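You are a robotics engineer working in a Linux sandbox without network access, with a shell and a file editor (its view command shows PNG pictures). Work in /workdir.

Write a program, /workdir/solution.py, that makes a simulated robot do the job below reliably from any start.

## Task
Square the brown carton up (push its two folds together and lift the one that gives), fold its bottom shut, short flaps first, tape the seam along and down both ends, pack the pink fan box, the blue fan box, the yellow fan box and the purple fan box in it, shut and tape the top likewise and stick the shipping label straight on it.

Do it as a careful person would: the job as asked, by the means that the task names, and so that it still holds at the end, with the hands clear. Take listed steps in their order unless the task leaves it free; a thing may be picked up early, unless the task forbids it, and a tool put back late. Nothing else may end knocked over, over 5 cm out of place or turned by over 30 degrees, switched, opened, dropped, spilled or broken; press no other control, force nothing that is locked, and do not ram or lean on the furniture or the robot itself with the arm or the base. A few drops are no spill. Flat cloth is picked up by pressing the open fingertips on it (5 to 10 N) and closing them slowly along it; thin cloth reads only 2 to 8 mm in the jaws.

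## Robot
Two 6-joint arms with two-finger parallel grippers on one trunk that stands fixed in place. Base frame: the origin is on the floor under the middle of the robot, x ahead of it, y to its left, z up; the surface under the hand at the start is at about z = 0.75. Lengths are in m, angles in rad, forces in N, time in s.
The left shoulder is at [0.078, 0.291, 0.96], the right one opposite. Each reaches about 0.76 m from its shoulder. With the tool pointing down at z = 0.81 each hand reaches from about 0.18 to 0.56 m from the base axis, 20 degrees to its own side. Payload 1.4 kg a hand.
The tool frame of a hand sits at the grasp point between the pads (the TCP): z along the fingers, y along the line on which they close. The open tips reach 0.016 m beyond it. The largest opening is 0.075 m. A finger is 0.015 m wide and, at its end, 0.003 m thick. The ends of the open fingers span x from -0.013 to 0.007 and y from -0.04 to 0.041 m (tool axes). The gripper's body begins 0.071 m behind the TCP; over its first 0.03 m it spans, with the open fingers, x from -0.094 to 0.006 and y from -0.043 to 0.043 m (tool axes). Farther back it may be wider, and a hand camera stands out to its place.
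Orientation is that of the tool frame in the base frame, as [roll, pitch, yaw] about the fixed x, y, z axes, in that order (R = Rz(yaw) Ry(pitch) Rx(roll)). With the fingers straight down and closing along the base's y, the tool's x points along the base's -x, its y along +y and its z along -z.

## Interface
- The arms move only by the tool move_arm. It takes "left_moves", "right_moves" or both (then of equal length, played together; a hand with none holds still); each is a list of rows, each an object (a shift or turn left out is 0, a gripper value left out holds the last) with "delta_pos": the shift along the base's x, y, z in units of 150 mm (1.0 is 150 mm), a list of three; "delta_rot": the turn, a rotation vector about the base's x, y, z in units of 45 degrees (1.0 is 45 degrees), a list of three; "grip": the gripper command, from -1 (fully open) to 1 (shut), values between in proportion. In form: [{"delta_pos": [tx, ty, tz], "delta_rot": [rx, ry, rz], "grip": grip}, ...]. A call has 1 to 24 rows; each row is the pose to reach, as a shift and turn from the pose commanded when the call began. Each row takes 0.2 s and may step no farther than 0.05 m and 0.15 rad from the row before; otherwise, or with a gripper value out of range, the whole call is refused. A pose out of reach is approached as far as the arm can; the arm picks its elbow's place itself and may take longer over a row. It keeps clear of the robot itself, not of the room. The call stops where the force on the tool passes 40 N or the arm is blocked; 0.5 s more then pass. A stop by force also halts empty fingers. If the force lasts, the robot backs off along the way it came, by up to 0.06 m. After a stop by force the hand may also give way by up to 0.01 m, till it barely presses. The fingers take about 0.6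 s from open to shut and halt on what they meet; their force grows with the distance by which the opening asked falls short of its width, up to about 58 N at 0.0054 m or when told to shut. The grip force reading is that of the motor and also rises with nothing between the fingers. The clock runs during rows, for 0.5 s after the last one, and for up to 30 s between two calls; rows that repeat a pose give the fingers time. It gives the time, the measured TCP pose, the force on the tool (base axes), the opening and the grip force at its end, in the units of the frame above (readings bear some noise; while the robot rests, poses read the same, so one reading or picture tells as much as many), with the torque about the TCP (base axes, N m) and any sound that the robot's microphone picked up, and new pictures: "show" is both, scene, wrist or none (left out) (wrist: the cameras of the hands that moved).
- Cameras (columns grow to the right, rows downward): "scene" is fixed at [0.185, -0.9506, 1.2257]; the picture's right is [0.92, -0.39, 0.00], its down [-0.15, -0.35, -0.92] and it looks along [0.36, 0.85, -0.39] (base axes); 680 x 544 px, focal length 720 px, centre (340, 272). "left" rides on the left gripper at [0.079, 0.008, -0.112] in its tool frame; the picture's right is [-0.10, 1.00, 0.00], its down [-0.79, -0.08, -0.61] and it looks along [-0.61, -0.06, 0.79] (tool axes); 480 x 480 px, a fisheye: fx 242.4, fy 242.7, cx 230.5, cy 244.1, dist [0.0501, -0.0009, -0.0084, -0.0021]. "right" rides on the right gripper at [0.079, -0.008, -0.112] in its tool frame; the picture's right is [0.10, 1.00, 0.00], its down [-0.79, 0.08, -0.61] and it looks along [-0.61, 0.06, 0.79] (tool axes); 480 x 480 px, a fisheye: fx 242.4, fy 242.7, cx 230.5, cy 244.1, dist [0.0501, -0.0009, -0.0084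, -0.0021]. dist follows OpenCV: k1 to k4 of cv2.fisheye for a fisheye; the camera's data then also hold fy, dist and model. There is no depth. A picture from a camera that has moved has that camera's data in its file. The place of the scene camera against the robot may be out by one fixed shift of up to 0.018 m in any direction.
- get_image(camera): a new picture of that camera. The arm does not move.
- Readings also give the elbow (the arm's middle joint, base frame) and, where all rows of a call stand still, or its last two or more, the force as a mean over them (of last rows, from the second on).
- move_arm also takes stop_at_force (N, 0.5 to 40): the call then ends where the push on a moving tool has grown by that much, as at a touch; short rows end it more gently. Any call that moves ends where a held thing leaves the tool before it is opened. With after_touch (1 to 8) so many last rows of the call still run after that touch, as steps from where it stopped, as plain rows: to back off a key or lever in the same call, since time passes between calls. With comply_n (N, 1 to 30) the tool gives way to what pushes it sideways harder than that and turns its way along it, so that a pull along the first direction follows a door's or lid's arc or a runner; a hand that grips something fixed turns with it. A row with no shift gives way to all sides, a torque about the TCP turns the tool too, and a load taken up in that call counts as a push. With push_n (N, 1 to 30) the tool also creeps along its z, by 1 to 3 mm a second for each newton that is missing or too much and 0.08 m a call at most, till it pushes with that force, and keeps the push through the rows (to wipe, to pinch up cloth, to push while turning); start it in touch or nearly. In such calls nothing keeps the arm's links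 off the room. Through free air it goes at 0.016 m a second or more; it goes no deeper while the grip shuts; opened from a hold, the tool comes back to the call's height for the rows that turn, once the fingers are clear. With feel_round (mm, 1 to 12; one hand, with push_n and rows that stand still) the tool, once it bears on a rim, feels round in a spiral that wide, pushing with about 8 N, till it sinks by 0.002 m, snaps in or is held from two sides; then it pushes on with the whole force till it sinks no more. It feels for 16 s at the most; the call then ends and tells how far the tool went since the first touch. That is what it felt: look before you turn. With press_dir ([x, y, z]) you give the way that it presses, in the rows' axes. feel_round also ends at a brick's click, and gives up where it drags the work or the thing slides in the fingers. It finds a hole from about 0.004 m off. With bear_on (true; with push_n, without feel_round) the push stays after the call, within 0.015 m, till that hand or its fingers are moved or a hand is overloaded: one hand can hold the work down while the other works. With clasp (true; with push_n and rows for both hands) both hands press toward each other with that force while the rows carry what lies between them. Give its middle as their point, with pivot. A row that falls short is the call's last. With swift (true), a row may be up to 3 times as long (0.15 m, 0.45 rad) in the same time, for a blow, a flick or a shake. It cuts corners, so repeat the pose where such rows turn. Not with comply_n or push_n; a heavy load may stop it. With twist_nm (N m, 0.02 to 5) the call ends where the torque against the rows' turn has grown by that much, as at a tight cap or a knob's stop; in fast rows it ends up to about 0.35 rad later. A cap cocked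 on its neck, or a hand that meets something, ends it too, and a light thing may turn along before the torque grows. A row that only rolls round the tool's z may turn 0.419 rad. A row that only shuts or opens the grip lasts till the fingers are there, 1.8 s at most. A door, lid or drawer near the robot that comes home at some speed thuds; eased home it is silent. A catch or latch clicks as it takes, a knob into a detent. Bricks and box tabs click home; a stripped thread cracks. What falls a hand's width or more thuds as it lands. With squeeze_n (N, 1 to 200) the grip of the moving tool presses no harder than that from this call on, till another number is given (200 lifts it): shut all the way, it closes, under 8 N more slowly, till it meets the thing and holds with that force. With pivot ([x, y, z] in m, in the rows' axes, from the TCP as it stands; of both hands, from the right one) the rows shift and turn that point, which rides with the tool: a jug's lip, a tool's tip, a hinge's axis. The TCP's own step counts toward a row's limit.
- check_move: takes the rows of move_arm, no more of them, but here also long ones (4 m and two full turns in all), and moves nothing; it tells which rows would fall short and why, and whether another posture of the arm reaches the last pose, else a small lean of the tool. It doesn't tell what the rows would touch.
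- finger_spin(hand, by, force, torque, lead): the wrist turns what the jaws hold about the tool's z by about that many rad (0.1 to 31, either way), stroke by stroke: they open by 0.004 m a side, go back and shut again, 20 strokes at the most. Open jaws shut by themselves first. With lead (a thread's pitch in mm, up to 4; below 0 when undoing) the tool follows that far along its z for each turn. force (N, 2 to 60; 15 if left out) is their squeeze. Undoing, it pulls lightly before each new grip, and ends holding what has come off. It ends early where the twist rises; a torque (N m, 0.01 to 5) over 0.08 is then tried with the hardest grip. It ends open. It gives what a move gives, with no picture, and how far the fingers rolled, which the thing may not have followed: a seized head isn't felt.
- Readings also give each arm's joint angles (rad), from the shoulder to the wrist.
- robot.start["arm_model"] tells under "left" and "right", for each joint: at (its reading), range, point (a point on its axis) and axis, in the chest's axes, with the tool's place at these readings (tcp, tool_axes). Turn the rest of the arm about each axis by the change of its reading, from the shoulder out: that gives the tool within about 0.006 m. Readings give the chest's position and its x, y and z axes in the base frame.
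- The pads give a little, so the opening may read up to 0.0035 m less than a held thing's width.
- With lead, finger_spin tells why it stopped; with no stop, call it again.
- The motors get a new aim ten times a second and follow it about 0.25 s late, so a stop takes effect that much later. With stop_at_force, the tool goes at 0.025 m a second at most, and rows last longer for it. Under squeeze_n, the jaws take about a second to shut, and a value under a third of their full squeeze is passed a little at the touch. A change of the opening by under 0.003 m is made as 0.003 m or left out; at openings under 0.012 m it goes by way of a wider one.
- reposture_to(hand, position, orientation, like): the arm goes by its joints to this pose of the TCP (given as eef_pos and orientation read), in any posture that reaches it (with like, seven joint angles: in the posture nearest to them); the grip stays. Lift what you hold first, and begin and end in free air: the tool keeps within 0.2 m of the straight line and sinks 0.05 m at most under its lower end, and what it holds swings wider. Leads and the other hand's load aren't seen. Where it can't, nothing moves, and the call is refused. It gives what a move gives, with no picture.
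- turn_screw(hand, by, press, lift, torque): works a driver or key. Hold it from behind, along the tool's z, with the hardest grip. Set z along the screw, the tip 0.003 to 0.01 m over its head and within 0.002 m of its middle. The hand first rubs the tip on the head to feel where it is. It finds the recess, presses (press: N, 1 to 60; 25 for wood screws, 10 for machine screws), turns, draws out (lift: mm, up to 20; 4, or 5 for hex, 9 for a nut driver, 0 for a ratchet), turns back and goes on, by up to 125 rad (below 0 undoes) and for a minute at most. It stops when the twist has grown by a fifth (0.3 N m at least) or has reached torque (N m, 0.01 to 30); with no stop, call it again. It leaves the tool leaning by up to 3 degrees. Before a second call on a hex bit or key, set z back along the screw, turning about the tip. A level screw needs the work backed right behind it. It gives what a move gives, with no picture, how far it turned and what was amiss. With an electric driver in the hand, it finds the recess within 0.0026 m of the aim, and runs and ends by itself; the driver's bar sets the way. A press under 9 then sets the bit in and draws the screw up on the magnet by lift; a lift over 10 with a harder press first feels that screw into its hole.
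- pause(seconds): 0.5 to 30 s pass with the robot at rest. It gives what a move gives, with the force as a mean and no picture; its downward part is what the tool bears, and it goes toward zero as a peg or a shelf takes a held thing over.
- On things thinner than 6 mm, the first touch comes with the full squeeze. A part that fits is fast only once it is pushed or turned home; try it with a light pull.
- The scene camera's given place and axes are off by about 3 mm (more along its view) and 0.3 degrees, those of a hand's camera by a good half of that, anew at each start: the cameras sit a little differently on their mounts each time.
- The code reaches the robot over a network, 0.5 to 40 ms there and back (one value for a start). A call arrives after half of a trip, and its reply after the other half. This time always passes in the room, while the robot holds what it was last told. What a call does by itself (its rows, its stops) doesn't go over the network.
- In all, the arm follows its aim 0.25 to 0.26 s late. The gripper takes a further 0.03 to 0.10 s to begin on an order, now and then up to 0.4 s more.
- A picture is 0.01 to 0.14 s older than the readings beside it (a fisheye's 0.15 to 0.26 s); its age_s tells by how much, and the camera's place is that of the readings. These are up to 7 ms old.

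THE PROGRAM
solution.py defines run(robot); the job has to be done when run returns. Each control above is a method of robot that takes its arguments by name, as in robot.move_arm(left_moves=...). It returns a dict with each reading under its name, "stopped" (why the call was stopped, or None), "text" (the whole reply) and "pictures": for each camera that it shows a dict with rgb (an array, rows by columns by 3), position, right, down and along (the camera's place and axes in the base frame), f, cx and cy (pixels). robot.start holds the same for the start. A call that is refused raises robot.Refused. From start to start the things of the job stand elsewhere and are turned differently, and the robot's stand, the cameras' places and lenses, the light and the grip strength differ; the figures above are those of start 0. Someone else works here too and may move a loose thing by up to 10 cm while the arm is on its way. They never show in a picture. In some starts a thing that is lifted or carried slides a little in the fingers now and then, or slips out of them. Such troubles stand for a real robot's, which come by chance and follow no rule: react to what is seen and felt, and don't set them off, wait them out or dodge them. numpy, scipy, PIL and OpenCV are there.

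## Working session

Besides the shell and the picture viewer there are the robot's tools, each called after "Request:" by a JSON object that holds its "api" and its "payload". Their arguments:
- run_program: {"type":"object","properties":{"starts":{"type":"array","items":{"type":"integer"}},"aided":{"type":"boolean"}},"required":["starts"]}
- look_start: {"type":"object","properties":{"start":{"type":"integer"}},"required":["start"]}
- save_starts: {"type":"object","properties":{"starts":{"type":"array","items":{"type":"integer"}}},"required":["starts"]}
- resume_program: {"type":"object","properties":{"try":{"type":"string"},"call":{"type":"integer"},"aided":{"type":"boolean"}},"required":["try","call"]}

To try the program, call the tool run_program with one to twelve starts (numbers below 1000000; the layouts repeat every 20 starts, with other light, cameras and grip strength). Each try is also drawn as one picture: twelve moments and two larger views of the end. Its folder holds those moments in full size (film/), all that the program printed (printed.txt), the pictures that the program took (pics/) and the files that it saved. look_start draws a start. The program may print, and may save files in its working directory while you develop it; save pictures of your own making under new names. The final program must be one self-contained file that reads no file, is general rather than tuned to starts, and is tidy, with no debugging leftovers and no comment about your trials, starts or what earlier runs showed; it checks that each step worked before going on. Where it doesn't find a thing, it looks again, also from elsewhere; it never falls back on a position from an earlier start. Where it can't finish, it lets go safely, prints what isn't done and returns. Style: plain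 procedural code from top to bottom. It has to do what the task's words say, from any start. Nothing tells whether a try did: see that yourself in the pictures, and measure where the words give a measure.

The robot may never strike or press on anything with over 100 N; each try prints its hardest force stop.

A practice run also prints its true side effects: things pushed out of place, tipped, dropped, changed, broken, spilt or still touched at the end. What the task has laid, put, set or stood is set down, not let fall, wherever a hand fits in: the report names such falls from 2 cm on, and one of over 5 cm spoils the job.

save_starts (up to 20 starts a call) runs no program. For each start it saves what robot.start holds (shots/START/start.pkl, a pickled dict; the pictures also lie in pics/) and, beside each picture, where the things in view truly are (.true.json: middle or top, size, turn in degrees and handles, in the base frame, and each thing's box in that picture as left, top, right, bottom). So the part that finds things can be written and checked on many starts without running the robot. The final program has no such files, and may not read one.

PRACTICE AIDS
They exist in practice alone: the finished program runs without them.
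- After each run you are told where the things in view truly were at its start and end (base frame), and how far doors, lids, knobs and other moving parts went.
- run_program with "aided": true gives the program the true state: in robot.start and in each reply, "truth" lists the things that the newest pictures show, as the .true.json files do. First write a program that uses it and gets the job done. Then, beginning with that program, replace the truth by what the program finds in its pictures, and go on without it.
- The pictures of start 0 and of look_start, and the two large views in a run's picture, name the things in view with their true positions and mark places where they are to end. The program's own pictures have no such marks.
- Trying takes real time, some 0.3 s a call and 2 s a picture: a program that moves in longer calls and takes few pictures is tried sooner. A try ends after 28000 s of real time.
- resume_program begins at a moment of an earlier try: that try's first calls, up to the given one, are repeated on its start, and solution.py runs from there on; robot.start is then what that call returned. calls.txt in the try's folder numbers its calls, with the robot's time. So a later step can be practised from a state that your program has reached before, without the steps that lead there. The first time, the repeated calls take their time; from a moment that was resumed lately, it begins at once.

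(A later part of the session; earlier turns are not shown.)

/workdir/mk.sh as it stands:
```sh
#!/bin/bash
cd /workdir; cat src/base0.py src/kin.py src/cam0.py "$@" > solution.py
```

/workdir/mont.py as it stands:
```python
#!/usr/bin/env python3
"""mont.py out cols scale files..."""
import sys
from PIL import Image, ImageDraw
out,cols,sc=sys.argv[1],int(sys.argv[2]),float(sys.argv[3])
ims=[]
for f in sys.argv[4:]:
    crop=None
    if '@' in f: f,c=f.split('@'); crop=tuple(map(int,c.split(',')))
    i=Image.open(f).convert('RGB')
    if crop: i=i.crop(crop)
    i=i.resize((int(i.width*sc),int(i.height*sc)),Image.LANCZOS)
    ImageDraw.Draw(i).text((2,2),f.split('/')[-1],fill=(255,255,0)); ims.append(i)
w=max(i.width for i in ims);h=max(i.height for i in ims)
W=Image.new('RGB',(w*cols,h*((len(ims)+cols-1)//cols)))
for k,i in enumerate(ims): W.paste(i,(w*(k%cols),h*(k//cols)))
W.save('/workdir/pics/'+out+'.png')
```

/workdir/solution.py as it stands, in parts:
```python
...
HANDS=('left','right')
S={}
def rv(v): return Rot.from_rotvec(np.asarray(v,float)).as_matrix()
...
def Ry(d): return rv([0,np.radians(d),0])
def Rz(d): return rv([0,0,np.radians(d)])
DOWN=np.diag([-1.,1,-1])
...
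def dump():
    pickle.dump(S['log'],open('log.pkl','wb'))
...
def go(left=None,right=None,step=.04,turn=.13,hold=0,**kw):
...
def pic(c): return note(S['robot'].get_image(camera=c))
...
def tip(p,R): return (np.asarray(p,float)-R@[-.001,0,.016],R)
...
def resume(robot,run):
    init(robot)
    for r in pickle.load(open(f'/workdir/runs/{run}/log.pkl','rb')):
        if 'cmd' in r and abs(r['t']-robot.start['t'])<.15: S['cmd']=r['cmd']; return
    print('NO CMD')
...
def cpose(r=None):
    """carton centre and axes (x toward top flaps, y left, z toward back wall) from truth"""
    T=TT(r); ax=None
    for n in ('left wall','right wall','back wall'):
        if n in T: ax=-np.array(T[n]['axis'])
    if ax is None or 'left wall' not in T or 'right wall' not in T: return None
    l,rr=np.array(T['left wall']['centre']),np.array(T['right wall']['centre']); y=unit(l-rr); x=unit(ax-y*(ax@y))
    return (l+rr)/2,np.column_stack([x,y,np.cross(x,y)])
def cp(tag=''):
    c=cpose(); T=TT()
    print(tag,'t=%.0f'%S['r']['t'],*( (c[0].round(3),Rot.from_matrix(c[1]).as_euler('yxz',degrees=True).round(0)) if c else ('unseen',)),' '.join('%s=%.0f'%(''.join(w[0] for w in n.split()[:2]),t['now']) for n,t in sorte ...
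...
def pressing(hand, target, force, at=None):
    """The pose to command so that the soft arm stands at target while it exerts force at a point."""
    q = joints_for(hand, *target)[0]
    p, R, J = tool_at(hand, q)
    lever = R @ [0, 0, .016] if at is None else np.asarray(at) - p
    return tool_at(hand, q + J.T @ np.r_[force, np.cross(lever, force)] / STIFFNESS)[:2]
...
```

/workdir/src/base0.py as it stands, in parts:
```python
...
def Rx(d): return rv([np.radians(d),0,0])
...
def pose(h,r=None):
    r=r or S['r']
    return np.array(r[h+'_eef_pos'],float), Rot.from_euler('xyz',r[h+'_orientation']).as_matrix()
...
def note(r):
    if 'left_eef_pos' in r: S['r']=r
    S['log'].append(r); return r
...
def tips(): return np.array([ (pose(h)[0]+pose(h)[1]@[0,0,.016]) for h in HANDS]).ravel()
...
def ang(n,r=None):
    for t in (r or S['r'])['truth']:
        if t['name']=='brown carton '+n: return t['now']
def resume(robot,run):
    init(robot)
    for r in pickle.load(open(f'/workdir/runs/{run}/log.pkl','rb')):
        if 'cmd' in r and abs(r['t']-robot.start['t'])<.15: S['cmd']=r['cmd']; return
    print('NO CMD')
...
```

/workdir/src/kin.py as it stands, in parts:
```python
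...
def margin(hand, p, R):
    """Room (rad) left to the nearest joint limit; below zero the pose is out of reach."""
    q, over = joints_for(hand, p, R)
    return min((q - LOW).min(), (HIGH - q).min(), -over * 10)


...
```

```bash
cd /workdir; tail -3 runs/017_start7/calls.txt; cat > dry.py <<'EOF'
"""dry.py run call : run solution.py on a mock robot from that logged moment"""
import sys,pickle,os
os.makedirs('/tmp/dry_start0',exist_ok=True); os.chdir('/tmp/dry_start0')
exec(open('/workdir/solution.py').read())
run_,call=sys.argv[1],int(sys.argv[2])
t=[float(l.split()[1]) for l in open(f'/workdir/runs/{run_}/calls.txt') if l.split()[0]==str(call)][0]
log=pickle.load(open(f'/workdir/runs/{run_}/log.pkl','rb'))
r0=[r for r in log if 'cmd' in r and abs(r['t']-t)<.15][0]
class M:
    start=r0
    def move_arm(s,**a):
        r=dict(S['r']); r['stopped']=None
        for h in HANDS:
            if h+'_moves' in a:
                row=a[h+'_moves'][-1]; p,R=S['cmd'][h]
                r[h+'_eef_pos']=list(p+np.array(row['delta_pos'])*.15); r[h+'_orientation']=list(Rot.from_matrix(rv(np.array(row['delta_rot'])*np.pi/4)@R).as_euler('xyz'))
        return r
    def get_image(s,**a): return S['r']
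    def pause(s,**a): return S['r']
import builtins
pr=builtins.print
def print(*a,**k):
    if a and str(a[0]).startswith('REACH'):
        import traceback; pr([f.lineno for f in traceback.extract_stack() if f.name=='run'][0]-run.__code__.co_firstlineno+1,*a)
run(M()); pr('dry ok')
EOF
python3 - <<'EOF'
import pickle
for r in pickle.load(open('/workdir/runs/015_start7/log.pkl','rb')):
    g=[t for t in r.get('truth',[]) if 'gun' in t['name']]
    if g: print(g[0]); break
EOF
cat > exp/e9.py <<'EOF'
def run(robot):
    resume(robot,'017_start7')
    pic('scene'); pic('left'); pic('right')
    C=Rz(2); c=np.array([.431,-.107,0])
    def RL(C,lean=45): return C@Rz(-90)@Ry(-lean)@DOWN
    go(right=([.36,-.30,1.04],Ry(-30)@DOWN),left=(c+C@[.086,.075,1.06],RL(C,60)),grip={'left':-.5,'right':.95},show='wrist')
    go(left=(c+C@[.086,.075,1.005],RL(C,55)),step=.015); go(left=(None,None),grip={'left':1}); cp('pinch')
    C=Rz(35); c=np.array([.42,-.11,0])
    go(left=(c+C@[.086,.075,1.005],RL(C,55)),step=.015,turn=.06); cp('moved')
    cc,CC=cpose(); yaw=np.degrees(np.arctan2(-CC[0,1],CC[1,1])); C=Rz(yaw); c=np.array([cc[0],cc[1],0])
    def G(a,s,y,R,a0,d=.025,out=0,dz=0):
        A=np.radians(a); B=np.radians(max(a,a0))
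        return tip(c+C@[s*(.089+out-.085*np.sin(A)+d*np.sin(B)),y,.939+.085*np.cos(A)-d*np.cos(B)+dz],R)
    RR=lambda a: C@Ry(-55+a*.35)@DOWN
    go(right=G(0,-1,.0,RR(0),0,out=.03))
    for a in (15,30,45,60,75,90):
        go(right=G(a,-1,0,RR(a),0),step=.015); cp(a)
    go(right=pressing('right',G(90,-1,0,RR(90),0),[0,0,-5]),step=.015); cp(a)
    go(left=(None,None),grip={'left':-1})
    def GL(a,out=0): return G(a,1,.075,RL(C,55),0,d=.036,out=out-.038)
    go(left=GL(0,.005),step=.015)
    for a in (15,30,45,60,75,90):
        go(left=GL(a),step=.015); cp(a)
    go(left=pressing('left',GL(90),[0,0,-10]),step=.015); cp(a)
    go(right=G(90,-1,-.03,RR(90),0,dz=.08),show='both'); cp(); pic('left')
    dump()
EOF
./mk.sh exp/e9.py; python3 dry.py 017_start7 111
```

```text
109 143.4 s move_arm
110 143.4 s get_image
111 145.0 s move_arm
dry ok
```

Request:
{"api": "resume_program", "payload": {"try": "017_start7", "call": 111, "aided": true}}

```text
start 7: the program ran to its end; ended at 170 s after 26 calls; force stops 0; side effects: ec carton back is still touched; ec carton left bottom is still touched; ec carton front bottom is still touched; picture: runs/018_start7/film.png
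truly, at the start (base frame, m): brown carton middle [0.376, -0.057, 0.752], turned -81.0 degrees; pink fan box middle [0.393, 0.149, 0.77], turned 171.0 degrees; brown carton inside top [0.332, -0.064, 0.838], turned -81.0 degrees; blue fan box middle [0.352, 0.269, 0.77], turned 172.0 degrees; yellow fan box middle [0.578, 0.168, 0.77], turned -1.0 degrees; purple fan box middle [0.614, -0.007, 0.77], turned -91.0 degrees; shipping label middle [0.702, -0.299, 0.825], turned -86.0 degrees; brown carton front bottom flap middle [0.283, -0.071, 0.752], turned to 0.0 degrees (shut 90.0, open 0.0); brown carton left bottom flap middle [0.281, -0.036, 0.759], turned to 0.0 degrees (shut 90.0, open 0.0); brown carton left wall middle [0.37, -0.022, 0.759], turned to 2.0 degrees (shut 90.0, open 0.0); brown carton back bottom flap middle [0.309, -0.239, 0.762], turned to 0.0 degrees (shut 90.0, open 0.0); brown carton back wall middle [0.402, -0.225, 0.762], turned to 178.0 degrees (shut 90.0, open 0.0); brown carton left top flap middle [0.459, -0.009, 0.759], turned to 0.0 degrees (shut 90.0, open 0.0); brown carton front top flap middle [0.468, -0.043, 0.752], turned to 0.0 degrees (shut 90.0, open 0.0); brown carton right bottom flap middle [0.318, -0.273, 0.755], turned to -0.0 degrees (shut 90.0, open 0.0); brown carton right wall middle [0.407, -0.26, 0.755], turned to 2.0 degrees (shut 90.0, open 0.0)
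truly, at the end (base frame, m): brown carton middle [0.404, -0.186, 0.886], turned -25.0 degrees; pink fan box middle [0.393, 0.15, 0.77], turned 172.0 degrees; brown carton inside top [0.441, -0.107, 0.931], turned -25.0 degrees; blue fan box middle [0.352, 0.269, 0.77], turned 172.0 degrees; yellow fan box middle [0.578, 0.168, 0.77], turned -1.0 degrees; purple fan box middle [0.617, 0.001, 0.77], turned -92.0 degrees; shipping label middle [0.702, -0.299, 0.825], turned -86.0 degrees; brown carton front bottom flap middle [0.407, -0.181, 0.98], turned to 7.1 degrees (shut 90.0, open 0.0); brown carton left bottom flap middle [0.367, -0.074, 0.912], turned to 119.1 degrees (shut 90.0, open 0.0); brown carton left wall middle [0.334, -0.057, 0.886], turned to 87.8 degrees (shut 90.0, open 0.0); brown carton back bottom flap middle [0.484, -0.032, 0.98], turned to 0.8 degrees (shut 90.0, open 0.0); brown carton back wall middle [0.484, -0.031, 0.886], turned to 92.2 degrees (shut 90.0, open 0.0); brown carton left top flap middle [0.334, -0.057, 0.796], turned to 0.2 degrees (shut 90.0, open 0.0); brown carton right bottom flap middle [0.516, -0.141, 0.94], turned to 80.8 degrees (shut 90.0, open 0.0); brown carton back top flap middle [0.485, -0.029, 0.793], turned to -4.3 degrees (shut 90.0, open 0.0); brown carton front top flap middle [0.405, -0.184, 0.793], turned to 2.3 degrees (shut 90.0, open 0.0)
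truly, parts that move: brown carton front bottom flap turns from 90 (shut) to 0 (open) degrees: 0 at the start, 0 to 14.6 on the way, 7.1 at the end; brown carton left bottom flap turns from 90 (shut) to 0 (open) degrees: 0 at the start, 0 to 131.1 on the way, 119.1 at the end; brown carton left wall turns from 90 (shut) to 0 (open) degrees: 2 at the start, 2 to 90.3 on the way, 87.8 at the end; brown carton back bottom flap turns from 90 (shut) to 0 (open) degrees: 0 at the start, -3.6 to 11 on the way, 0.8 at the end; brown carton back wall turns from 90 (shut) to 0 (open) degrees: 178 at the start, 89.7 to 178 on the way, 92.2 at the end; brown carton left top flap turns from 90 (shut) to 0 (open) degrees: 0 at the start, 0 to 0.2 on the way, 0.2 at the end; brown carton front top flap turns from 90 (shut) to 0 (open) degrees: 0 at the start, -3 to 5.8 on the way, 2.3 at the end; brown carton right bottom flap turns from 90 (shut) to 0 (open) degrees: -0 at the start, -0 to 139.6 on the way, 80.8 at the end
pinch t=149 [ 0.426 -0.119  0.892] [93.  0. 10.] bt=2 bw=92 lb=78 lw=88 rb=80 rw=88 [-1.2, 1.1, 0.5] [0.1, 0.9, 0.7] 
moved t=152 [ 0.427 -0.114  0.888] [90. -1. 43.] bb=-4 bw=92 lb=78 lw=88 rb=80 rw=88 [2.1, -0.5, 1.6] [-0.2, -0.1, 0.1] 
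15 t=155 [ 0.427 -0.114  0.887] [90. -0. 43.] bb=-4 bw=92 lb=78 lw=88 rb=80 rw=88 [0.1, -0.9, -0.1] [-1.0, -1.1, -1.5] 
30 t=156 [ 0.428 -0.114  0.887] [90. -0. 43.] bb=-3 bw=92 lb=78 lw=88 rb=80 rw=88 [1.6, -0.9, 0.5] [-3.2, -1.8, -1.0] 
45 t=157 [ 0.435 -0.11   0.889] [91. -0. 45.] bb=-2 bt=2 bw=92 fb=4 lb=78 lw=88 rb=80 rw=88 [1.2, -0.2, -0.1] [-0.5, -1.8, 1.0] 
60 t=158 [ 0.439 -0.109  0.889] [91. -0. 46.] bt=2 bw=91 fb=7 lb=78 lw=89 rb=80 rw=89 [1.7, 1.5, 0.9] [-3.0, -2.3, -0.2] 
75 t=159 [ 0.446 -0.106  0.888] [91. -0. 47.] bt=6 bw=90 fb=12 lb=78 lw=90 rb=80 rw=90 [1.7, 0.7, -0.3] [-2.3, -3.7, 2.4] 
90 t=160 [ 0.453 -0.098  0.886] [90.  0. 47.] bt=8 bw=90 fb=14 lb=79 lw=90 rb=81 rw=90 [3.7, 1.6, -0.2] [-5.5, -5.3, 8.1] 
90 t=161 [ 0.454 -0.098  0.886] [90.  0. 47.] bt=9 bw=90 fb=14 ft=-2 lb=79 lw=90 rb=81 rw=90 [2.6, 2.7, 0.3] [-3.8, -4.4, 10.4] 
15 t=164 [ 0.456 -0.078  0.886] [90.  0. 56.] bb=10 bw=90 fb=13 ft=2 lb=78 lw=90 rb=81 rw=90 [5.7, 3.6, -0.8] [-2.5, -4.2, 7.8] 
30 t=165 [ 0.454 -0.078  0.886] [90.  0. 56.] bb=10 bw=90 fb=14 ft=2 lb=78 lw=90 rb=81 rw=90 [6.8, 4.7, 0.5] [-4.3, -4.2, 8.9] 
45 t=165 [ 0.454 -0.078  0.886] [90.  0. 57.] bb=10 bw=90 fb=14 ft=2 lb=78 lw=90 rb=81 rw=90 [5.8, 6.5, 3.1] [-4.4, -5.5, 9.3] 
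60 t=166 [ 0.454 -0.078  0.886] [90.  0. 56.] bb=11 bw=90 fb=14 ft=3 lb=78 lw=90 rb=81 rw=90 [4.3, 7.1, 6.5] [-3.5, -6.0, 10.9] 
75 t=167 [ 0.454 -0.079  0.886] [90.  0. 57.] bb=11 bw=90 fb=14 ft=3 lb=78 lw=90 rb=81 rw=90 [4.1, 8.5, 7.7] [-4.3, -5.0, 10.1] 
90 t=168 [ 0.454 -0.08   0.886] [90.  0. 56.] bb=11 bw=90 fb=14 ft=4 lb=78 lw=90 rb=81 rw=90 [3.3, 10.1, 7.8] [-3.8, -5.7, 9.4] 
90 t=169 [ 0.452 -0.082  0.886] [90.  0. 57.] bb=11 bt=-3 bw=90 fb=15 ft=6 lb=79 lw=90 rb=81 rw=90 [5.3, 7.4, 13.1] [-3.6, -5.9, 9.3] 
 t=170 [ 0.444 -0.108  0.886] [90.  0. 64.] bw=92 fb=7 ft=2 lb=117 lw=88 rb=81 rw=88 [3.8, 2.2, 6.0] [-1.4, -1.3, -0.7]
```

```bash
cd /workdir; cat > exp/e10.py <<'EOF'
def run(robot):
    resume(robot,'016_start7')
    pic('scene'); pic('left'); pic('right')
    C=Rz(7); c=np.array([.392,-.104,0])
    def F(a,r=.06,dz=0,out=0):
        A=np.radians(a); return {h:tip(c+C@[0,s*(.122+out-r*np.sin(A)),.932+r*np.cos(A)+dz],C@Ry(-25+a*.12)@Rx(-s*max(0,20-a*.15))@DOWN) for h,s in (('left',1),('right',-1))}
    for k in range(4): note(robot.pause(seconds=30))
    cp()
    go(**F(90)); go(**F(45)); cp('dwell')
    go(**F(45,dz=.065))
    def RL(C,lean=45): return C@Rz(-90)@Ry(-lean)@DOWN
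    go(right=([.36,-.30,1.04],Ry(-30)@DOWN),left=(c+C@[.086,.08,1.06],RL(C,60)),grip={'left':-.5,'right':.95},show='wrist')
    go(left=(c+C@[.086,.08,1.005],RL(C,55)),step=.015); go(left=(None,None),grip={'left':1}); cp('pinch')
    C=Rz(27); c=np.array([.41,-.11,0])
    go(left=(c+C@[.086,.08,1.0],RL(C,55)),step=.015,turn=.06); cp('moved')
    note(robot.pause(seconds=20)); cp()
    cc,CC=cpose(); yaw=np.degrees(np.arctan2(-CC[0,1],CC[1,1])); C=Rz(yaw); c=np.array([cc[0],cc[1],0])
    RI=C@Ry(-10)@Rx(50)@Rz(-90)@DOWN
    go(right=tip(c+C@[-.015,.06,1.04],RI)); go(right=tip(c+C@[-.015,.06,.925],RI),step=.015,show='both'); cp('iron')
    p0,R0=S['cmd']['left']; hg=c+C@[.087,0,.937]
    def FL(a): Q=C@Ry(-a)@C.T; return hg+Q@(p0-hg),Q@R0
    go(left=[FL(a) for a in (10,20,30,40)]); cp('far40'); pic('scene')
    go(right=[tip(c+C@[-.02,.03,1.04],RI)],step=.015); cp()
    def G(a,s,y,R,a0,d=.025,out=0,dz=0):
        A=np.radians(a); B=np.radians(max(a,a0))
        return tip(c+C@[s*(.089+out-.085*np.sin(A)+d*np.sin(B)),y,.939+.085*np.cos(A)-d*np.cos(B)+dz],R)
    RR=lambda a: C@Ry(-55+a*.15)@DOWN
    go(right=[G(0,-1,-.02,RR(0),0,out=.03,dz=.06),G(0,-1,-.02,RR(0),0,out=.02)])
    for a in (15,30,45,60,75,90):
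        go(right=G(a,-1,-.02,RR(a),0),step=.015); cp(a)
    go(right=pressing('right',G(90,-1,-.02,RR(90),0),[0,0,-5]),step=.015,show='both'); cp(a)
    dump()
EOF
./mk.sh exp/e10.py; python3 dry.py 016_start7 81
```

```text
dry ok
```

Request:
{"api": "resume_program", "payload": {"try": "016_start7", "call": 81, "aided": true}}

```text
start 7: the program ran to its end; ended at 277 s after 28 calls; force stops 0; side effects: ec carton back bottom is still touched; ec carton front bottom is still touched; picture: runs/019_start7/film.png
truly, at the start (base frame, m): brown carton middle [0.376, -0.057, 0.752], turned -81.0 degrees; pink fan box middle [0.393, 0.149, 0.77], turned 171.0 degrees; brown carton inside top [0.332, -0.064, 0.838], turned -81.0 degrees; blue fan box middle [0.352, 0.269, 0.77], turned 172.0 degrees; yellow fan box middle [0.578, 0.168, 0.77], turned -1.0 degrees; purple fan box middle [0.614, -0.007, 0.77], turned -91.0 degrees; shipping label middle [0.702, -0.299, 0.825], turned -86.0 degrees; brown carton front bottom flap middle [0.283, -0.071, 0.752], turned to 0.0 degrees (shut 90.0, open 0.0); brown carton left bottom flap middle [0.281, -0.036, 0.759], turned to 0.0 degrees (shut 90.0, open 0.0); brown carton left wall middle [0.37, -0.022, 0.759], turned to 2.0 degrees (shut 90.0, open 0.0); brown carton back bottom flap middle [0.309, -0.239, 0.762], turned to 0.0 degrees (shut 90.0, open 0.0); brown carton back wall middle [0.402, -0.225, 0.762], turned to 178.0 degrees (shut 90.0, open 0.0); brown carton left top flap middle [0.459, -0.009, 0.759], turned to 0.0 degrees (shut 90.0, open 0.0); brown carton front top flap middle [0.468, -0.043, 0.752], turned to 0.0 degrees (shut 90.0, open 0.0); brown carton right bottom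 flap middle [0.318, -0.273, 0.755], turned to -0.0 degrees (shut 90.0, open 0.0); brown carton right wall middle [0.407, -0.26, 0.755], turned to 2.0 degrees (shut 90.0, open 0.0)
truly, at the end (base frame, m): brown carton middle [0.361, -0.127, 0.886], turned -54.0 degrees; pink fan box middle [0.393, 0.15, 0.77], turned 172.0 degrees; brown carton inside top [0.429, -0.078, 0.938], turned -54.0 degrees; blue fan box middle [0.352, 0.269, 0.77], turned 172.0 degrees; purple fan box middle [0.614, -0.007, 0.77], turned -91.0 degrees; shipping label middle [0.702, -0.299, 0.825], turned -86.0 degrees; brown carton front bottom flap middle [0.363, -0.126, 0.98], turned to 11.7 degrees (shut 90.0, open 0.0); brown carton left bottom flap middle [0.383, -0.017, 0.944], turned to 84.8 degrees (shut 90.0, open 0.0); brown carton back bottom flap middle [0.477, -0.049, 0.981], turned to 40.1 degrees (shut 90.0, open 0.0); brown carton left wall middle [0.362, 0.021, 0.893], turned to 88.5 degrees (shut 90.0, open 0.0); brown carton right bottom flap middle [0.477, -0.143, 0.941], turned to 88.1 degrees (shut 90.0, open 0.0); brown carton back wall middle [0.504, -0.029, 0.9], turned to 91.5 degrees (shut 90.0, open 0.0); brown carton front top flap middle [0.365, -0.124, 0.793], turned to -4.1 degrees (shut 90.0, open 0.0); brown carton right wall middle [0.504, -0.177, 0.893], turned to 88.5 degrees (shut 90.0, open 0.0); brown carton right top flap middle [0.509, -0.173, 0.803], turned to -0.1 degrees (shut 90.0, open 0.0); brown carton back top flap middle [0.51, -0.024, 0.806], turned to -0.6 degrees (shut 90.0, open 0.0)
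truly, parts that move: brown carton front bottom flap turns from 90 (shut) to 0 (open) degrees: 0 at the start, -6.1 to 11.7 on the way, 11.7 at the end; brown carton left bottom flap turns from 90 (shut) to 0 (open) degrees: 0 at the start, 0 to 128.3 on the way, 84.8 at the end; brown carton left wall turns from 90 (shut) to 0 (open) degrees: 2 at the start, 2 to 88.5 on the way, 88.5 at the end; brown carton back bottom flap turns from 90 (shut) to 0 (open) degrees: 0 at the start, -1.5 to 40.1 on the way, 40.1 at the end; brown carton back wall turns from 90 (shut) to 0 (open) degrees: 178 at the start, 91.5 to 178 on the way, 91.5 at the end; brown carton left top flap turns from 90 (shut) to 0 (open) degrees: 0 at the start, 0 to 0 on the way, 0 at the end; brown carton front top flap turns from 90 (shut) to 0 (open) degrees: 0 at the start, -4.6 to 0.8 on the way, -4.1 at the end; brown carton right bottom flap turns from 90 (shut) to 0 (open) degrees: -0 at the start, -0 to 128.6 on the way, 88.1 at the end
 t=226 [ 0.391 -0.104  0.886] [90.  0.  7.] bw=92 lb=128 lw=88 rb=129 rw=88 [0.2, -1.2, 5.8] [-0.2, 2.8, 7.7] 
dwell t=228 [ 0.391 -0.104  0.886] [90.  0.  7.] bw=92 lb=87 lw=88 rb=78 rw=88 [0.8, -0.8, 1.2] [-1.3, 0.2, -1.0] 
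pinch t=234 [ 0.38  -0.102  0.887] [90. -0.  4.] bb=4 bw=92 lb=78 lw=88 rb=78 rw=88 [2.4, -2.1, 2.7] [0.9, 0.5, 0.1] 
moved t=236 [ 0.397 -0.108  0.889] [90. -1. 23.] bb=4 bw=92 lb=78 lw=88 rb=78 rw=88 [-1.1, 0.6, 1.5] [0.0, -0.4, 0.5] 
 t=256 [ 0.397 -0.108  0.889] [90. -1. 24.] bb=4 bw=92 lb=78 lw=88 rb=78 rw=88 [1.1, -0.4, 1.2] [0.4, -0.5, 1.0] 
iron t=262 [ 0.397 -0.108  0.888] [90. -1. 24.] bb=4 bw=92 lb=96 lw=88 rb=117 rw=88 [0.9, -1.0, 1.1] [1.5, -1.7, 3.4] 
far40 t=264 [ 0.41  -0.096  0.89 ] [88. -0. 31.] bb=39 bw=92 fb=-6 ft=-3 lb=95 lw=88 rb=116 rw=88 [2.1, 1.3, 0.8] [1.4, 0.2, 2.7] 
 t=266 [ 0.408 -0.108  0.897] [86. -2. 28.] bb=38 bw=92 lb=83 lw=88 rb=98 rw=88 [0.9, -1.9, 1.7] [-0.4, -0.1, -0.1] 
15 t=271 [ 0.411 -0.104  0.897] [86. -2. 29.] bb=38 bw=92 fb=2 ft=-2 lb=84 lw=88 rb=89 rw=88 [1.8, -0.3, 0.1] [-4.3, -2.7, 0.0] 
30 t=272 [ 0.418 -0.095  0.895] [86. -1. 31.] bb=39 bw=92 fb=4 ft=-3 lb=84 lw=88 rb=88 rw=88 [2.4, -0.5, 0.1] [-3.5, -1.6, 1.5] 
45 t=273 [ 0.423 -0.088  0.893] [86. -0. 33.] bb=40 bw=92 fb=5 ft=-3 lb=84 lw=88 rb=88 rw=88 [2.4, 0.0, 1.2] [-3.4, -2.4, 2.0] 
60 t=274 [ 0.427 -0.083  0.893] [86.  0. 34.] bb=40 bw=92 fb=7 ft=-5 lb=84 lw=88 rb=88 rw=88 [2.6, 2.1, 0.4] [-3.7, -3.2, 3.8] 
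75 t=275 [ 0.431 -0.08   0.893] [86.  0. 36.] bb=40 bw=92 fb=8 ft=-2 lb=84 lw=88 rb=88 rw=88 [3.6, 1.7, -0.6] [-3.2, -1.8, 0.2] 
90 t=276 [ 0.433 -0.078  0.893] [86.  0. 36.] bb=40 bw=92 fb=11 ft=-4 lb=85 lw=88 rb=88 rw=88 [6.1, 3.4, -0.3] [-7.9, -5.8, 3.9] 
90 t=277 [ 0.433 -0.078  0.893] [86.  0. 36.] bb=40 bw=92 fb=12 ft=-4 lb=85 lw=88 rb=88 rw=88 [4.3, 2.5, -0.5] [-4.6, -3.9, 8.1]
```

```bash
cd /workdir; ls runs/019_start7/pics | tr '\n' ' '; tail -14 runs/019_start7/calls.txt; f=($(ls runs/019_start7/pics/*scene.png)); r=($(ls runs/019_start7/pics/*right.png)); ./mont.py g 4 0.8 ${f[1]}@100,0,520,400 ${f[2]}@100,0,520,400 ${f[3]}@100,0,520,400 ${r[-1]}@30,0,450,400
```

```text
107_scene.json 107_scene.png 108_left.json 108_left.png 109_right.json 109_right.png 121_left.json 121_left.png 121_right.json 121_right.png 128_right.json 128_right.png 128_scene.json 128_scene.png 130_scene.json 130_scene.png 139_right.json 139_right.png 139_scene.json 139_scene.png 96 256.4 s pause
97 259.5 s move_arm
98 261.6 s move_arm
99 263.8 s move_arm
100 263.8 s get_image
101 266.0 s move_arm
102 270.3 s move_arm
103 271.4 s move_arm
104 272.4 s move_arm
105 273.3 s move_arm
106 274.2 s move_arm
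107 275.1 s move_arm
108 276.0 s move_arm
109 277.2 s move_arm
```

View /workdir/pics/g.png

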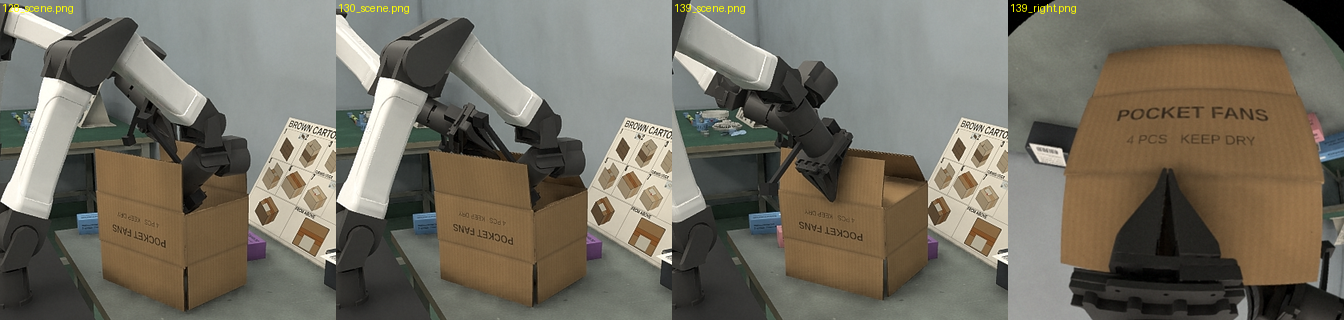

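```bash
cd /workdir; cat > t5.py <<'EOF'
for f in ('base0','kin','cam0','shape'): exec(open(f'/workdir/src/{f}.py').read())
def m(h,c,yaw,side,y,lean,top=.937):
    C=Rz(yaw); s=1 if h=='left' else -1; out=[]
    for a,roll,dz in ((0,0,.04),(0,0,0),(35,35,0),(90,20,0),(90,0,0)):
        R=C@Ry(-side*roll)@Rz(-90*s)@Ry(-lean)@DOWN
        t=np.array([*c,top])+C@[side*(.087-.06*np.sin(np.radians(a))),y,.06*np.cos(np.radians(a))+dz]
        out.append(margin(h,*tip(t,R)))
    return min(out)
for yaw in (0,15,30,45):
    print('yaw',yaw)
    for y in (-.02,-.1,-.18):
        row=[]
        for x in (.36,.42,.48,.54):
            b=[max((min(m(h,(x,y),yaw,side,yy,l,t) for t in (.937,.855)),l) for l in range(30,75,5)) for h,side,yy in (('left',-1,.08),('right',1,-.02))]
            row.append('L%5.2f/%d R%5.2f/%d |'%(*b[0],*b[1]))
        print('  ',y,*row)
EOF
python3 t5.py
```

```text
yaw 0
   -0.02 L 0.38/60 R 0.57/60 | L 0.32/65 R 0.38/70 | L 0.24/70 R-0.06/70 | L-0.28/70 R-0.62/70 |
   -0.1 L 0.48/55 R 0.32/70 | L 0.41/60 R 0.14/70 | L 0.34/65 R-0.25/70 | L 0.18/70 R-0.79/70 |
   -0.18 L 0.57/50 R-0.11/45 | L 0.47/60 R-0.40/30 | L 0.40/65 R-0.53/65 | L 0.13/70 R-1.05/65 |
yaw 15
   -0.02 L 0.59/45 R 0.07/70 | L 0.54/50 R-0.33/70 | L 0.48/55 R-0.90/70 | L 0.42/60 R-1.48/70 |
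   -0.1 L 0.68/45 R-0.32/55 | L 0.64/45 R-0.45/50 | L 0.58/50 R-0.96/60 | L 0.50/60 R-1.50/55 |
   -0.18 L 0.79/60 R-0.44/30 | L 0.75/70 R-0.49/30 | L 0.67/70 R-0.94/30 | L 0.61/70 R-1.45/30 |
yaw 30
   -0.02 L 0.63/40 R-0.46/50 | L 0.73/40 R-0.97/50 | L 0.68/45 R-1.47/30 | L 0.63/50 R-1.96/30 |
   -0.1 L 0.77/45 R-0.51/30 | L 0.84/50 R-0.76/30 | L 0.81/60 R-1.25/30 | L 0.80/70 R-1.76/30 |
   -0.18 L 0.96/50 R-0.63/30 | L 0.99/55 R-0.62/30 | L 0.96/65 R-1.12/30 | L 0.91/65 R-1.64/30 |
yaw 45
   -0.02 L 0.61/40 R-0.76/30 | L 0.75/40 R-1.21/30 | L 0.89/45 R-1.67/30 | L 0.89/55 R-2.16/30 |
   -0.1 L 0.74/45 R-0.60/30 | L 0.84/45 R-0.93/30 | L 0.95/50 R-1.42/30 | L 1.05/60 R-1.92/30 |
   -0.18 L 0.86/55 R-0.71/30 | L 0.92/60 R-0.74/30 | L 0.89/65 R-1.24/30 | L 0.83/70 R-1.76/30 |
```

```bash
cd /workdir; cat > exp/e11.py <<'EOF'
def run(robot):
    resume(robot,'019_start7')
    pic('scene'); pic('left'); pic('right')
    def RL(C,lean=45): return C@Rz(-90)@Ry(-lean)@DOWN
    cc,CC=cpose(); yaw=np.degrees(np.arctan2(-CC[0,1],CC[1,1])); C=Rz(yaw); c=np.array([cc[0],cc[1],0])
    p0,R0=S['cmd']['left']; hg=c+C@[.087,0,.937]
    def FL(a): Q=C@Ry(-a)@C.T; return hg+Q@(p0-hg),Q@R0
    for a in (10,20,30,40):
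        go(left=pressing('left',FL(a),[0,0,-3],hg+C@[0,.08,0])); cp(a); print(C.T@S['r']['left_moment'])
    def G(a,s,y,R,a0,d=.02,out=0,dz=0):
        A=np.radians(a); B=np.radians(max(a,a0))
        return tip(c+C@[s*(.089+out-.085*np.sin(A)+d*np.sin(B)),y,.939+.085*np.cos(A)-d*np.cos(B)+dz],R)
    RR=lambda a: C@Ry(-60+a*.2)@DOWN
    go(right=[G(0,-1,0,RR(0),0,out=.03,dz=.06),G(0,-1,0,RR(0),0,out=.02)])
    for f in (1,2,3,4,5,6):
        go(right=pressing('right',G(15,-1,0,RR(15),0),C@[f,0,0]),left=pressing('left',FL(40),C@[-f,0,-2],hg),step=.015); cp(f)
        if ang('front bottom flap')>30: break
    for a in (45,60,75,90):
        A=np.radians(a)
        go(right=pressing('right',G(a,-1,0,RR(a),0),C@[2.5*np.cos(A),0,-4*np.sin(A)]),left=pressing('left',FL(40),C@[-2.5*np.cos(A),0,-2],hg),step=.015); cp(a)
    pic('scene'); pic('left')
    go(left=FL(40)); 
    t0=tips()[:3]; print('r',np.linalg.norm((C.T@(t0-hg))[[0,2]]))
    def GL(a,roll,w):
        R=C@Ry(-roll)@C.T@R0; A=np.radians(a)
        return tip(hg+C@[-.055*np.sin(A),.08,.055*np.cos(A)]-R[:,1]*w/2,R)
    for w,roll in ((.02,30),(.04,15),(.06,5),(.075,0)):
        go(left=GL(45,roll,w),grip={'left':1-2*w/.075}); cp(w)
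    for a in (60,75,90):
        A=np.radians(a)
        go(left=pressing('left',GL(a,0,.075),C@[-2.5*np.cos(A),0,-4*np.sin(A)]),step=.015); cp(a)
    go(left=pressing('left',GL(90,0,.075),[0,0,-10]),step=.015); cp(a)
    go(right=G(90,-1,-.03,RR(90),0,dz=.08),show='both'); cp(); pic('left')
    dump()
EOF
sed -i "s/^def resume(robot,run):/def resume(robot,run):\n    init(robot); S['cmd']=[r['cmd'] for r in pickle.load(open(f'\/workdir\/runs\/{run}\/log.pkl','rb')) if 'cmd' in r and r['t']<robot.start['t']+.15][-1]\ndef resume_old(robot,run):/" src/base0.py
./mk.sh exp/e11.py; python3 dry.py 019_start7 95
```

```text
dry ok
```

Request:
{"api": "resume_program", "payload": {"try": "019_start7", "call": 95, "aided": true}}

```text
start 7: the program ran to its end; ended at 261 s after 31 calls; force stops 0; side effects: ec carton back is still touched; ec carton left bottom is still touched; picture: runs/020_start7/film.png
truly, at the start (base frame, m): brown carton middle [0.376, -0.057, 0.752], turned -81.0 degrees; pink fan box middle [0.393, 0.149, 0.77], turned 171.0 degrees; brown carton inside top [0.332, -0.064, 0.838], turned -81.0 degrees; blue fan box middle [0.352, 0.269, 0.77], turned 172.0 degrees; yellow fan box middle [0.578, 0.168, 0.77], turned -1.0 degrees; purple fan box middle [0.614, -0.007, 0.77], turned -91.0 degrees; shipping label middle [0.702, -0.299, 0.825], turned -86.0 degrees; brown carton front bottom flap middle [0.283, -0.071, 0.752], turned to 0.0 degrees (shut 90.0, open 0.0); brown carton left bottom flap middle [0.281, -0.036, 0.759], turned to 0.0 degrees (shut 90.0, open 0.0); brown carton left wall middle [0.37, -0.022, 0.759], turned to 2.0 degrees (shut 90.0, open 0.0); brown carton back bottom flap middle [0.309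, -0.239, 0.762], turned to 0.0 degrees (shut 90.0, open 0.0); brown carton back wall middle [0.402, -0.225, 0.762], turned to 178.0 degrees (shut 90.0, open 0.0); brown carton left top flap middle [0.459, -0.009, 0.759], turned to 0.0 degrees (shut 90.0, open 0.0); brown carton front top flap middle [0.468, -0.043, 0.752], turned to 0.0 degrees (shut 90.0, open 0.0); brown carton right bottom flap middle [0.318, -0.273, 0.755], turned to -0.0 degrees (shut 90.0, open 0.0); brown carton right wall middle [0.407, -0.26, 0.755], turned to 2.0 degrees (shut 90.0, open 0.0)
truly, at the end (base frame, m): brown carton middle [0.293, -0.187, 0.887], turned -52.0 degrees; brown carton inside top [0.361, -0.134, 0.931], turned -52.0 degrees; blue fan box middle [0.352, 0.269, 0.77], turned 172.0 degrees; purple fan box middle [0.614, -0.007, 0.77], turned -91.0 degrees; shipping label middle [0.702, -0.299, 0.825], turned -86.0 degrees; brown carton left bottom flap middle [0.309, -0.067, 0.908], turned to 125.1 degrees (shut 90.0, open 0.0); brown carton left wall middle [0.288, -0.038, 0.886], turned to 88.9 degrees (shut 90.0, open 0.0); brown carton back bottom flap middle [0.428, -0.086, 0.98], turned to 7.3 degrees (shut 90.0, open 0.0); brown carton front bottom flap middle [0.293, -0.186, 0.98], turned to 1.4 degrees (shut 90.0, open 0.0); brown carton right bottom flap middle [0.411, -0.197, 0.941], turned to 79.6 degrees (shut 90.0, open 0.0); brown carton back wall middle [0.432, -0.083, 0.887], turned to 91.1 degrees (shut 90.0, open 0.0); brown carton left top flap middle [0.288, -0.038, 0.796], turned to -1.3 degrees (shut 90.0, open 0.0); brown carton right wall middle [0.437, -0.232, 0.887], turned to 88.9 degrees (shut 90.0, open 0.0); brown carton back top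 flap middle [0.433, -0.083, 0.793], turned to -1.5 degrees (shut 90.0, open 0.0); brown carton front top flap middle [0.295, -0.185, 0.793], turned to 2.8 degrees (shut 90.0, open 0.0); brown carton right top flap middle [0.436, -0.231, 0.797], turned to 1.4 degrees (shut 90.0, open 0.0)
truly, parts that move: brown carton front bottom flap turns from 90 (shut) to 0 (open) degrees: 0 at the start, 0 to 1.9 on the way, 1.4 at the end; brown carton left bottom flap turns from 90 (shut) to 0 (open) degrees: 0 at the start, 0 to 128.3 on the way, 125.1 at the end; brown carton left wall turns from 90 (shut) to 0 (open) degrees: 2 at the start, 2 to 89.9 on the way, 88.9 at the end; brown carton back bottom flap turns from 90 (shut) to 0 (open) degrees: 0 at the start, -1.5 to 23 on the way, 7.3 at the end; brown carton back wall turns from 90 (shut) to 0 (open) degrees: 178 at the start, 90.1 to 178 on the way, 91.1 at the end; brown carton left top flap turns from 90 (shut) to 0 (open) degrees: 0 at the start, -2.5 to 0.2 on the way, -1.3 at the end; brown carton front top flap turns from 90 (shut) to 0 (open) degrees: 0 at the start, -0.7 to 13.4 on the way, 2.8 at the end; brown carton right bottom flap turns from 90 (shut) to 0 (open) degrees: -0 at the start, -0 to 128.6 on the way, 79.6 at the end
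] bb=13 bw=90 ft=13 lb=78 lw=90 rb=79 rw=90 [-2.0, 3.4, 12.8] [0.5, -0.5, -0.4] 
[ 1.1214  1.7592 -0.54  ]
1 t=243 [ 0.368 -0.13   0.893] [83.  0. 24.] bb=14 bw=90 ft=12 lb=79 lw=90 rb=80 rw=90 [-2.9, 4.3, 11.3] [-0.3, -0.4, -0.6] 
2 t=244 [ 0.368 -0.131  0.893] [82.  0. 23.] bb=15 bw=90 ft=12 lb=79 lw=90 rb=80 rw=90 [-1.5, 2.8, 13.2] [-0.4, 0.3, -0.7] 
3 t=244 [ 0.366 -0.132  0.893] [82.  0. 23.] bb=15 bw=90 ft=13 lb=80 lw=90 rb=80 rw=90 [-3.8, 3.8, 10.3] [0.9, 0.1, 1.0] 
4 t=245 [ 0.364 -0.136  0.894] [81.  0. 22.] bb=15 bw=90 ft=13 lb=80 lw=90 rb=81 rw=90 [-1.1, 3.0, 11.6] [-0.9, 0.6, -1.1] 
5 t=246 [ 0.361 -0.14   0.895] [80.  0. 22.] bb=16 bw=90 ft=13 lb=80 lt=-2 lw=90 rb=81 rw=90 [-1.8, 4.4, 12.1] [0.0, 0.7, -0.7] 
6 t=247 [ 0.359 -0.144  0.896] [79.  0. 21.] bb=16 bw=90 ft=12 lb=80 lt=-2 lw=90 rb=81 rw=90 [-1.9, 4.6, 11.7] [-0.4, 1.6, -1.1] 
45 t=248 [ 0.365 -0.14   0.896] [79.  0. 23.] bb=18 bw=90 ft=11 lb=81 lw=90 rb=82 rw=90 [-3.3, 2.8, 9.0] [-1.3, -0.1, -0.2] 
60 t=249 [ 0.368 -0.138  0.897] [80.  0. 23.] bb=19 bw=90 ft=9 lb=81 lw=90 rb=82 rw=90 [-3.9, 4.8, 9.9] [1.2, -0.1, 0.4] 
75 t=250 [ 0.372 -0.137  0.898] [80.  0. 23.] bb=20 bw=90 ft=6 lb=82 lw=90 rb=83 rw=90 [-2.2, 2.1, 9.3] [-1.5, 0.0, -1.2] 
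90 t=251 [ 0.378 -0.134  0.898] [80.  0. 24.] bb=21 bw=90 ft=4 lb=82 lw=90 rb=83 rw=90 [-1.9, 1.3, 9.7] [-0.7, -0.5, 0.1] 
r 0.09530127530939372
0.02 t=252 [ 0.366 -0.133  0.886] [90.  0. 36.] bb=9 bw=91 ft=2 lb=78 lw=89 rb=80 rw=89 [1.1, -0.2, 0.1] [-0.5, -0.7, 0.3] 
0.04 t=254 [ 0.366 -0.134  0.886] [90.  0. 37.] bb=8 bw=91 ft=2 lb=78 lw=89 rb=80 rw=89 [-1.0, 1.2, -0.1] [-0.4, -1.3, -0.3] 
0.06 t=254 [ 0.366 -0.134  0.886] [90.  0. 37.] bb=8 bw=91 ft=2 lb=78 lw=89 rb=80 rw=89 [-1.3, 1.8, -1.5] [-1.0, -0.2, -0.3] 
0.075 t=256 [ 0.366 -0.134  0.886] [90.  0. 37.] bb=8 bw=91 ft=2 lb=78 lw=89 rb=80 rw=89 [-0.8, -0.1, -0.6] [-0.4, -0.2, 1.2] 
60 t=257 [ 0.364 -0.134  0.886] [90.  0. 37.] bb=8 bw=91 ft=2 lb=78 lw=89 rb=80 rw=89 [0.6, 0.2, 1.5] [-0.2, -0.1, 0.0] 
75 t=258 [ 0.364 -0.134  0.886] [90.  0. 38.] bb=8 bw=91 fb=2 ft=2 lb=84 lw=89 rb=80 rw=89 [0.6, 1.0, 2.7] [-0.5, -0.6, -0.2] 
90 t=259 [ 0.364 -0.134  0.886] [90.  0. 38.] bb=7 bw=91 fb=2 ft=2 lb=97 lw=89 rb=80 rw=89 [3.1, 1.7, 4.4] [-0.7, -1.2, 1.3] 
90 t=260 [ 0.363 -0.135  0.887] [90. -0. 37.] bb=7 bw=91 fb=2 ft=2 lb=125 lw=89 rb=80 rw=89 [4.0, -1.3, 9.0] [-1.6, 0.1, 0.8] 
 t=261 [ 0.362 -0.135  0.887] [90. -0. 38.] bb=7 bw=91 ft=3 lb=125 lw=89 rb=80 rw=89 [1.2, 1.1, 9.2] [-1.2, 0.5, -1.7]
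```

```bash
cd /workdir; cat > exp/e12.py <<'EOF'
def cstand():
    cc,CC=cpose(); yaw=np.degrees(np.arctan2(-CC[0,1],CC[1,1])); return np.array([cc[0],cc[1],0]),Rz(yaw)
def run(robot):
    resume(robot,'019_start7')
    pic('scene'); pic('left'); pic('right')
    def RL(C,lean=45): return C@Rz(-90)@Ry(-lean)@DOWN
    go(left=(None,None),grip={'left':-.5}); c,C=cstand()
    go(left=[(c+C@[.086,.08,1.06],RL(C,55)),(c+C@[-.086,.08,1.06],RL(C,55))]); c,C=cstand()
    go(left=(c+C@[-.086,.08,1.005],RL(C,55)),step=.015); go(left=(None,None),grip={'left':1}); cp('pinch')
    C=Rz(38); c=np.array([.42,-.11,0])
    go(left=(c+C@[-.086,.08,1.003],RL(C,55)),step=.015,turn=.06); cp('moved'); c,C=cstand()
    RI=C@Ry(-15)@Rx(42)@Rz(-90)@DOWN
    go(right=tip(c+C@[.025,.055,1.0],RI)); go(right=tip(c+C@[.025,.055,.92],RI),step=.015); cp('iron')
    p0,R0=S['cmd']['left']; hg=c+C@[-.087,0,.937]
    def FL(a): Q=C@Ry(a)@C.T; return hg+Q@(p0-hg),Q@R0
    for a in (5,10,20,30,40):
        go(left=pressing('left',FL(a),[0,0,-3],hg+C@[0,.08,0])); cp(a); print((C.T@S['r']['left_moment'])[1])
    go(right=[tip(c+C@[.04,-.02,.97],RI),tip(c+C@[.03,-.1,1.02],RI)],step=.02); cp()
    go(left=pressing('left',FL(55),[0,0,-3],hg+C@[0,.08,0])); cp(55); c,C=cstand()
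    def G(a,s,y,R,r=.06):
        A=np.radians(a); return tip(c+C@[s*(.089-r*np.sin(A)),y,.939+r*np.cos(A)],R)
    RR=C@Ry(-35)@DOWN
    go(right=[G(25,-1,-.05,RR,.1),G(30,-1,-.05,RR),G(58,-1,-.05,RR)],step=.03); cp('on')
    go(left=(None,None),grip={'left':.4}); p,R=pose('left'); go(left=(p-R[:,2]*.06,R)); cp('off')
    for a in (70,90):
        go(right=pressing('right',G(a,-1,-.05,RR),[0,0,-4]),step=.015); cp(a)
    go(right=pressing('right',G(90,-1,-.05,RR),[0,0,-10]),step=.015); cp(a); c,C=cstand()
    hg=c+C@[.089,0,.937]
    def GL(a,dz=0,r=.053):
        R=RL(C,55); A=np.radians(a)
        return tip(hg+C@[-r*np.sin(A)-.038,.08,r*np.cos(A)+dz],R)
    go(left=[GL(-20,.07),GL(-20)],grip={'left':-1})
    for a in (10,25,45,60,75,90):
        A=np.radians(a)
        go(left=pressing('left',GL(a),C@[-3*np.cos(A),0,-3*np.sin(A)]),step=.015); cp(a)
    go(left=pressing('left',GL(90),[0,0,-10]),step=.015); cp(a)
    go(right=G(40,-1,-.08,RR,.12),show='both'); cp(); pic('left')
    dump()
EOF
./mk.sh exp/e12.py; python3 dry.py 019_start7 95
```

```text
16 REACH right 9 10 (array([-0.0913,  0.8103,  0.7873,  1.7525,  0.747 ,  0.8879]), np.float64(-0.01919001304562956))
21 REACH right 0 18 (array([-0.0717,  0.7712,  0.811 ,  1.7231,  0.6946,  0.8249]), np.float64(-0.02087500225272404))
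dry ok
```

```bash
cd /workdir; sed -i 's/C=Rz(38)/C=Rz(30)/; s/tip(c+C@\[.03,-.1,1.02\],RI)\]/tip(c+C@[.03,-.1,1.02],C@Ry(-35)@Rx(42)@Rz(-70)@DOWN)]/' exp/e12.py; ./mk.sh exp/e12.py; python3 dry.py 019_start7 95
```

```text
dry ok
```

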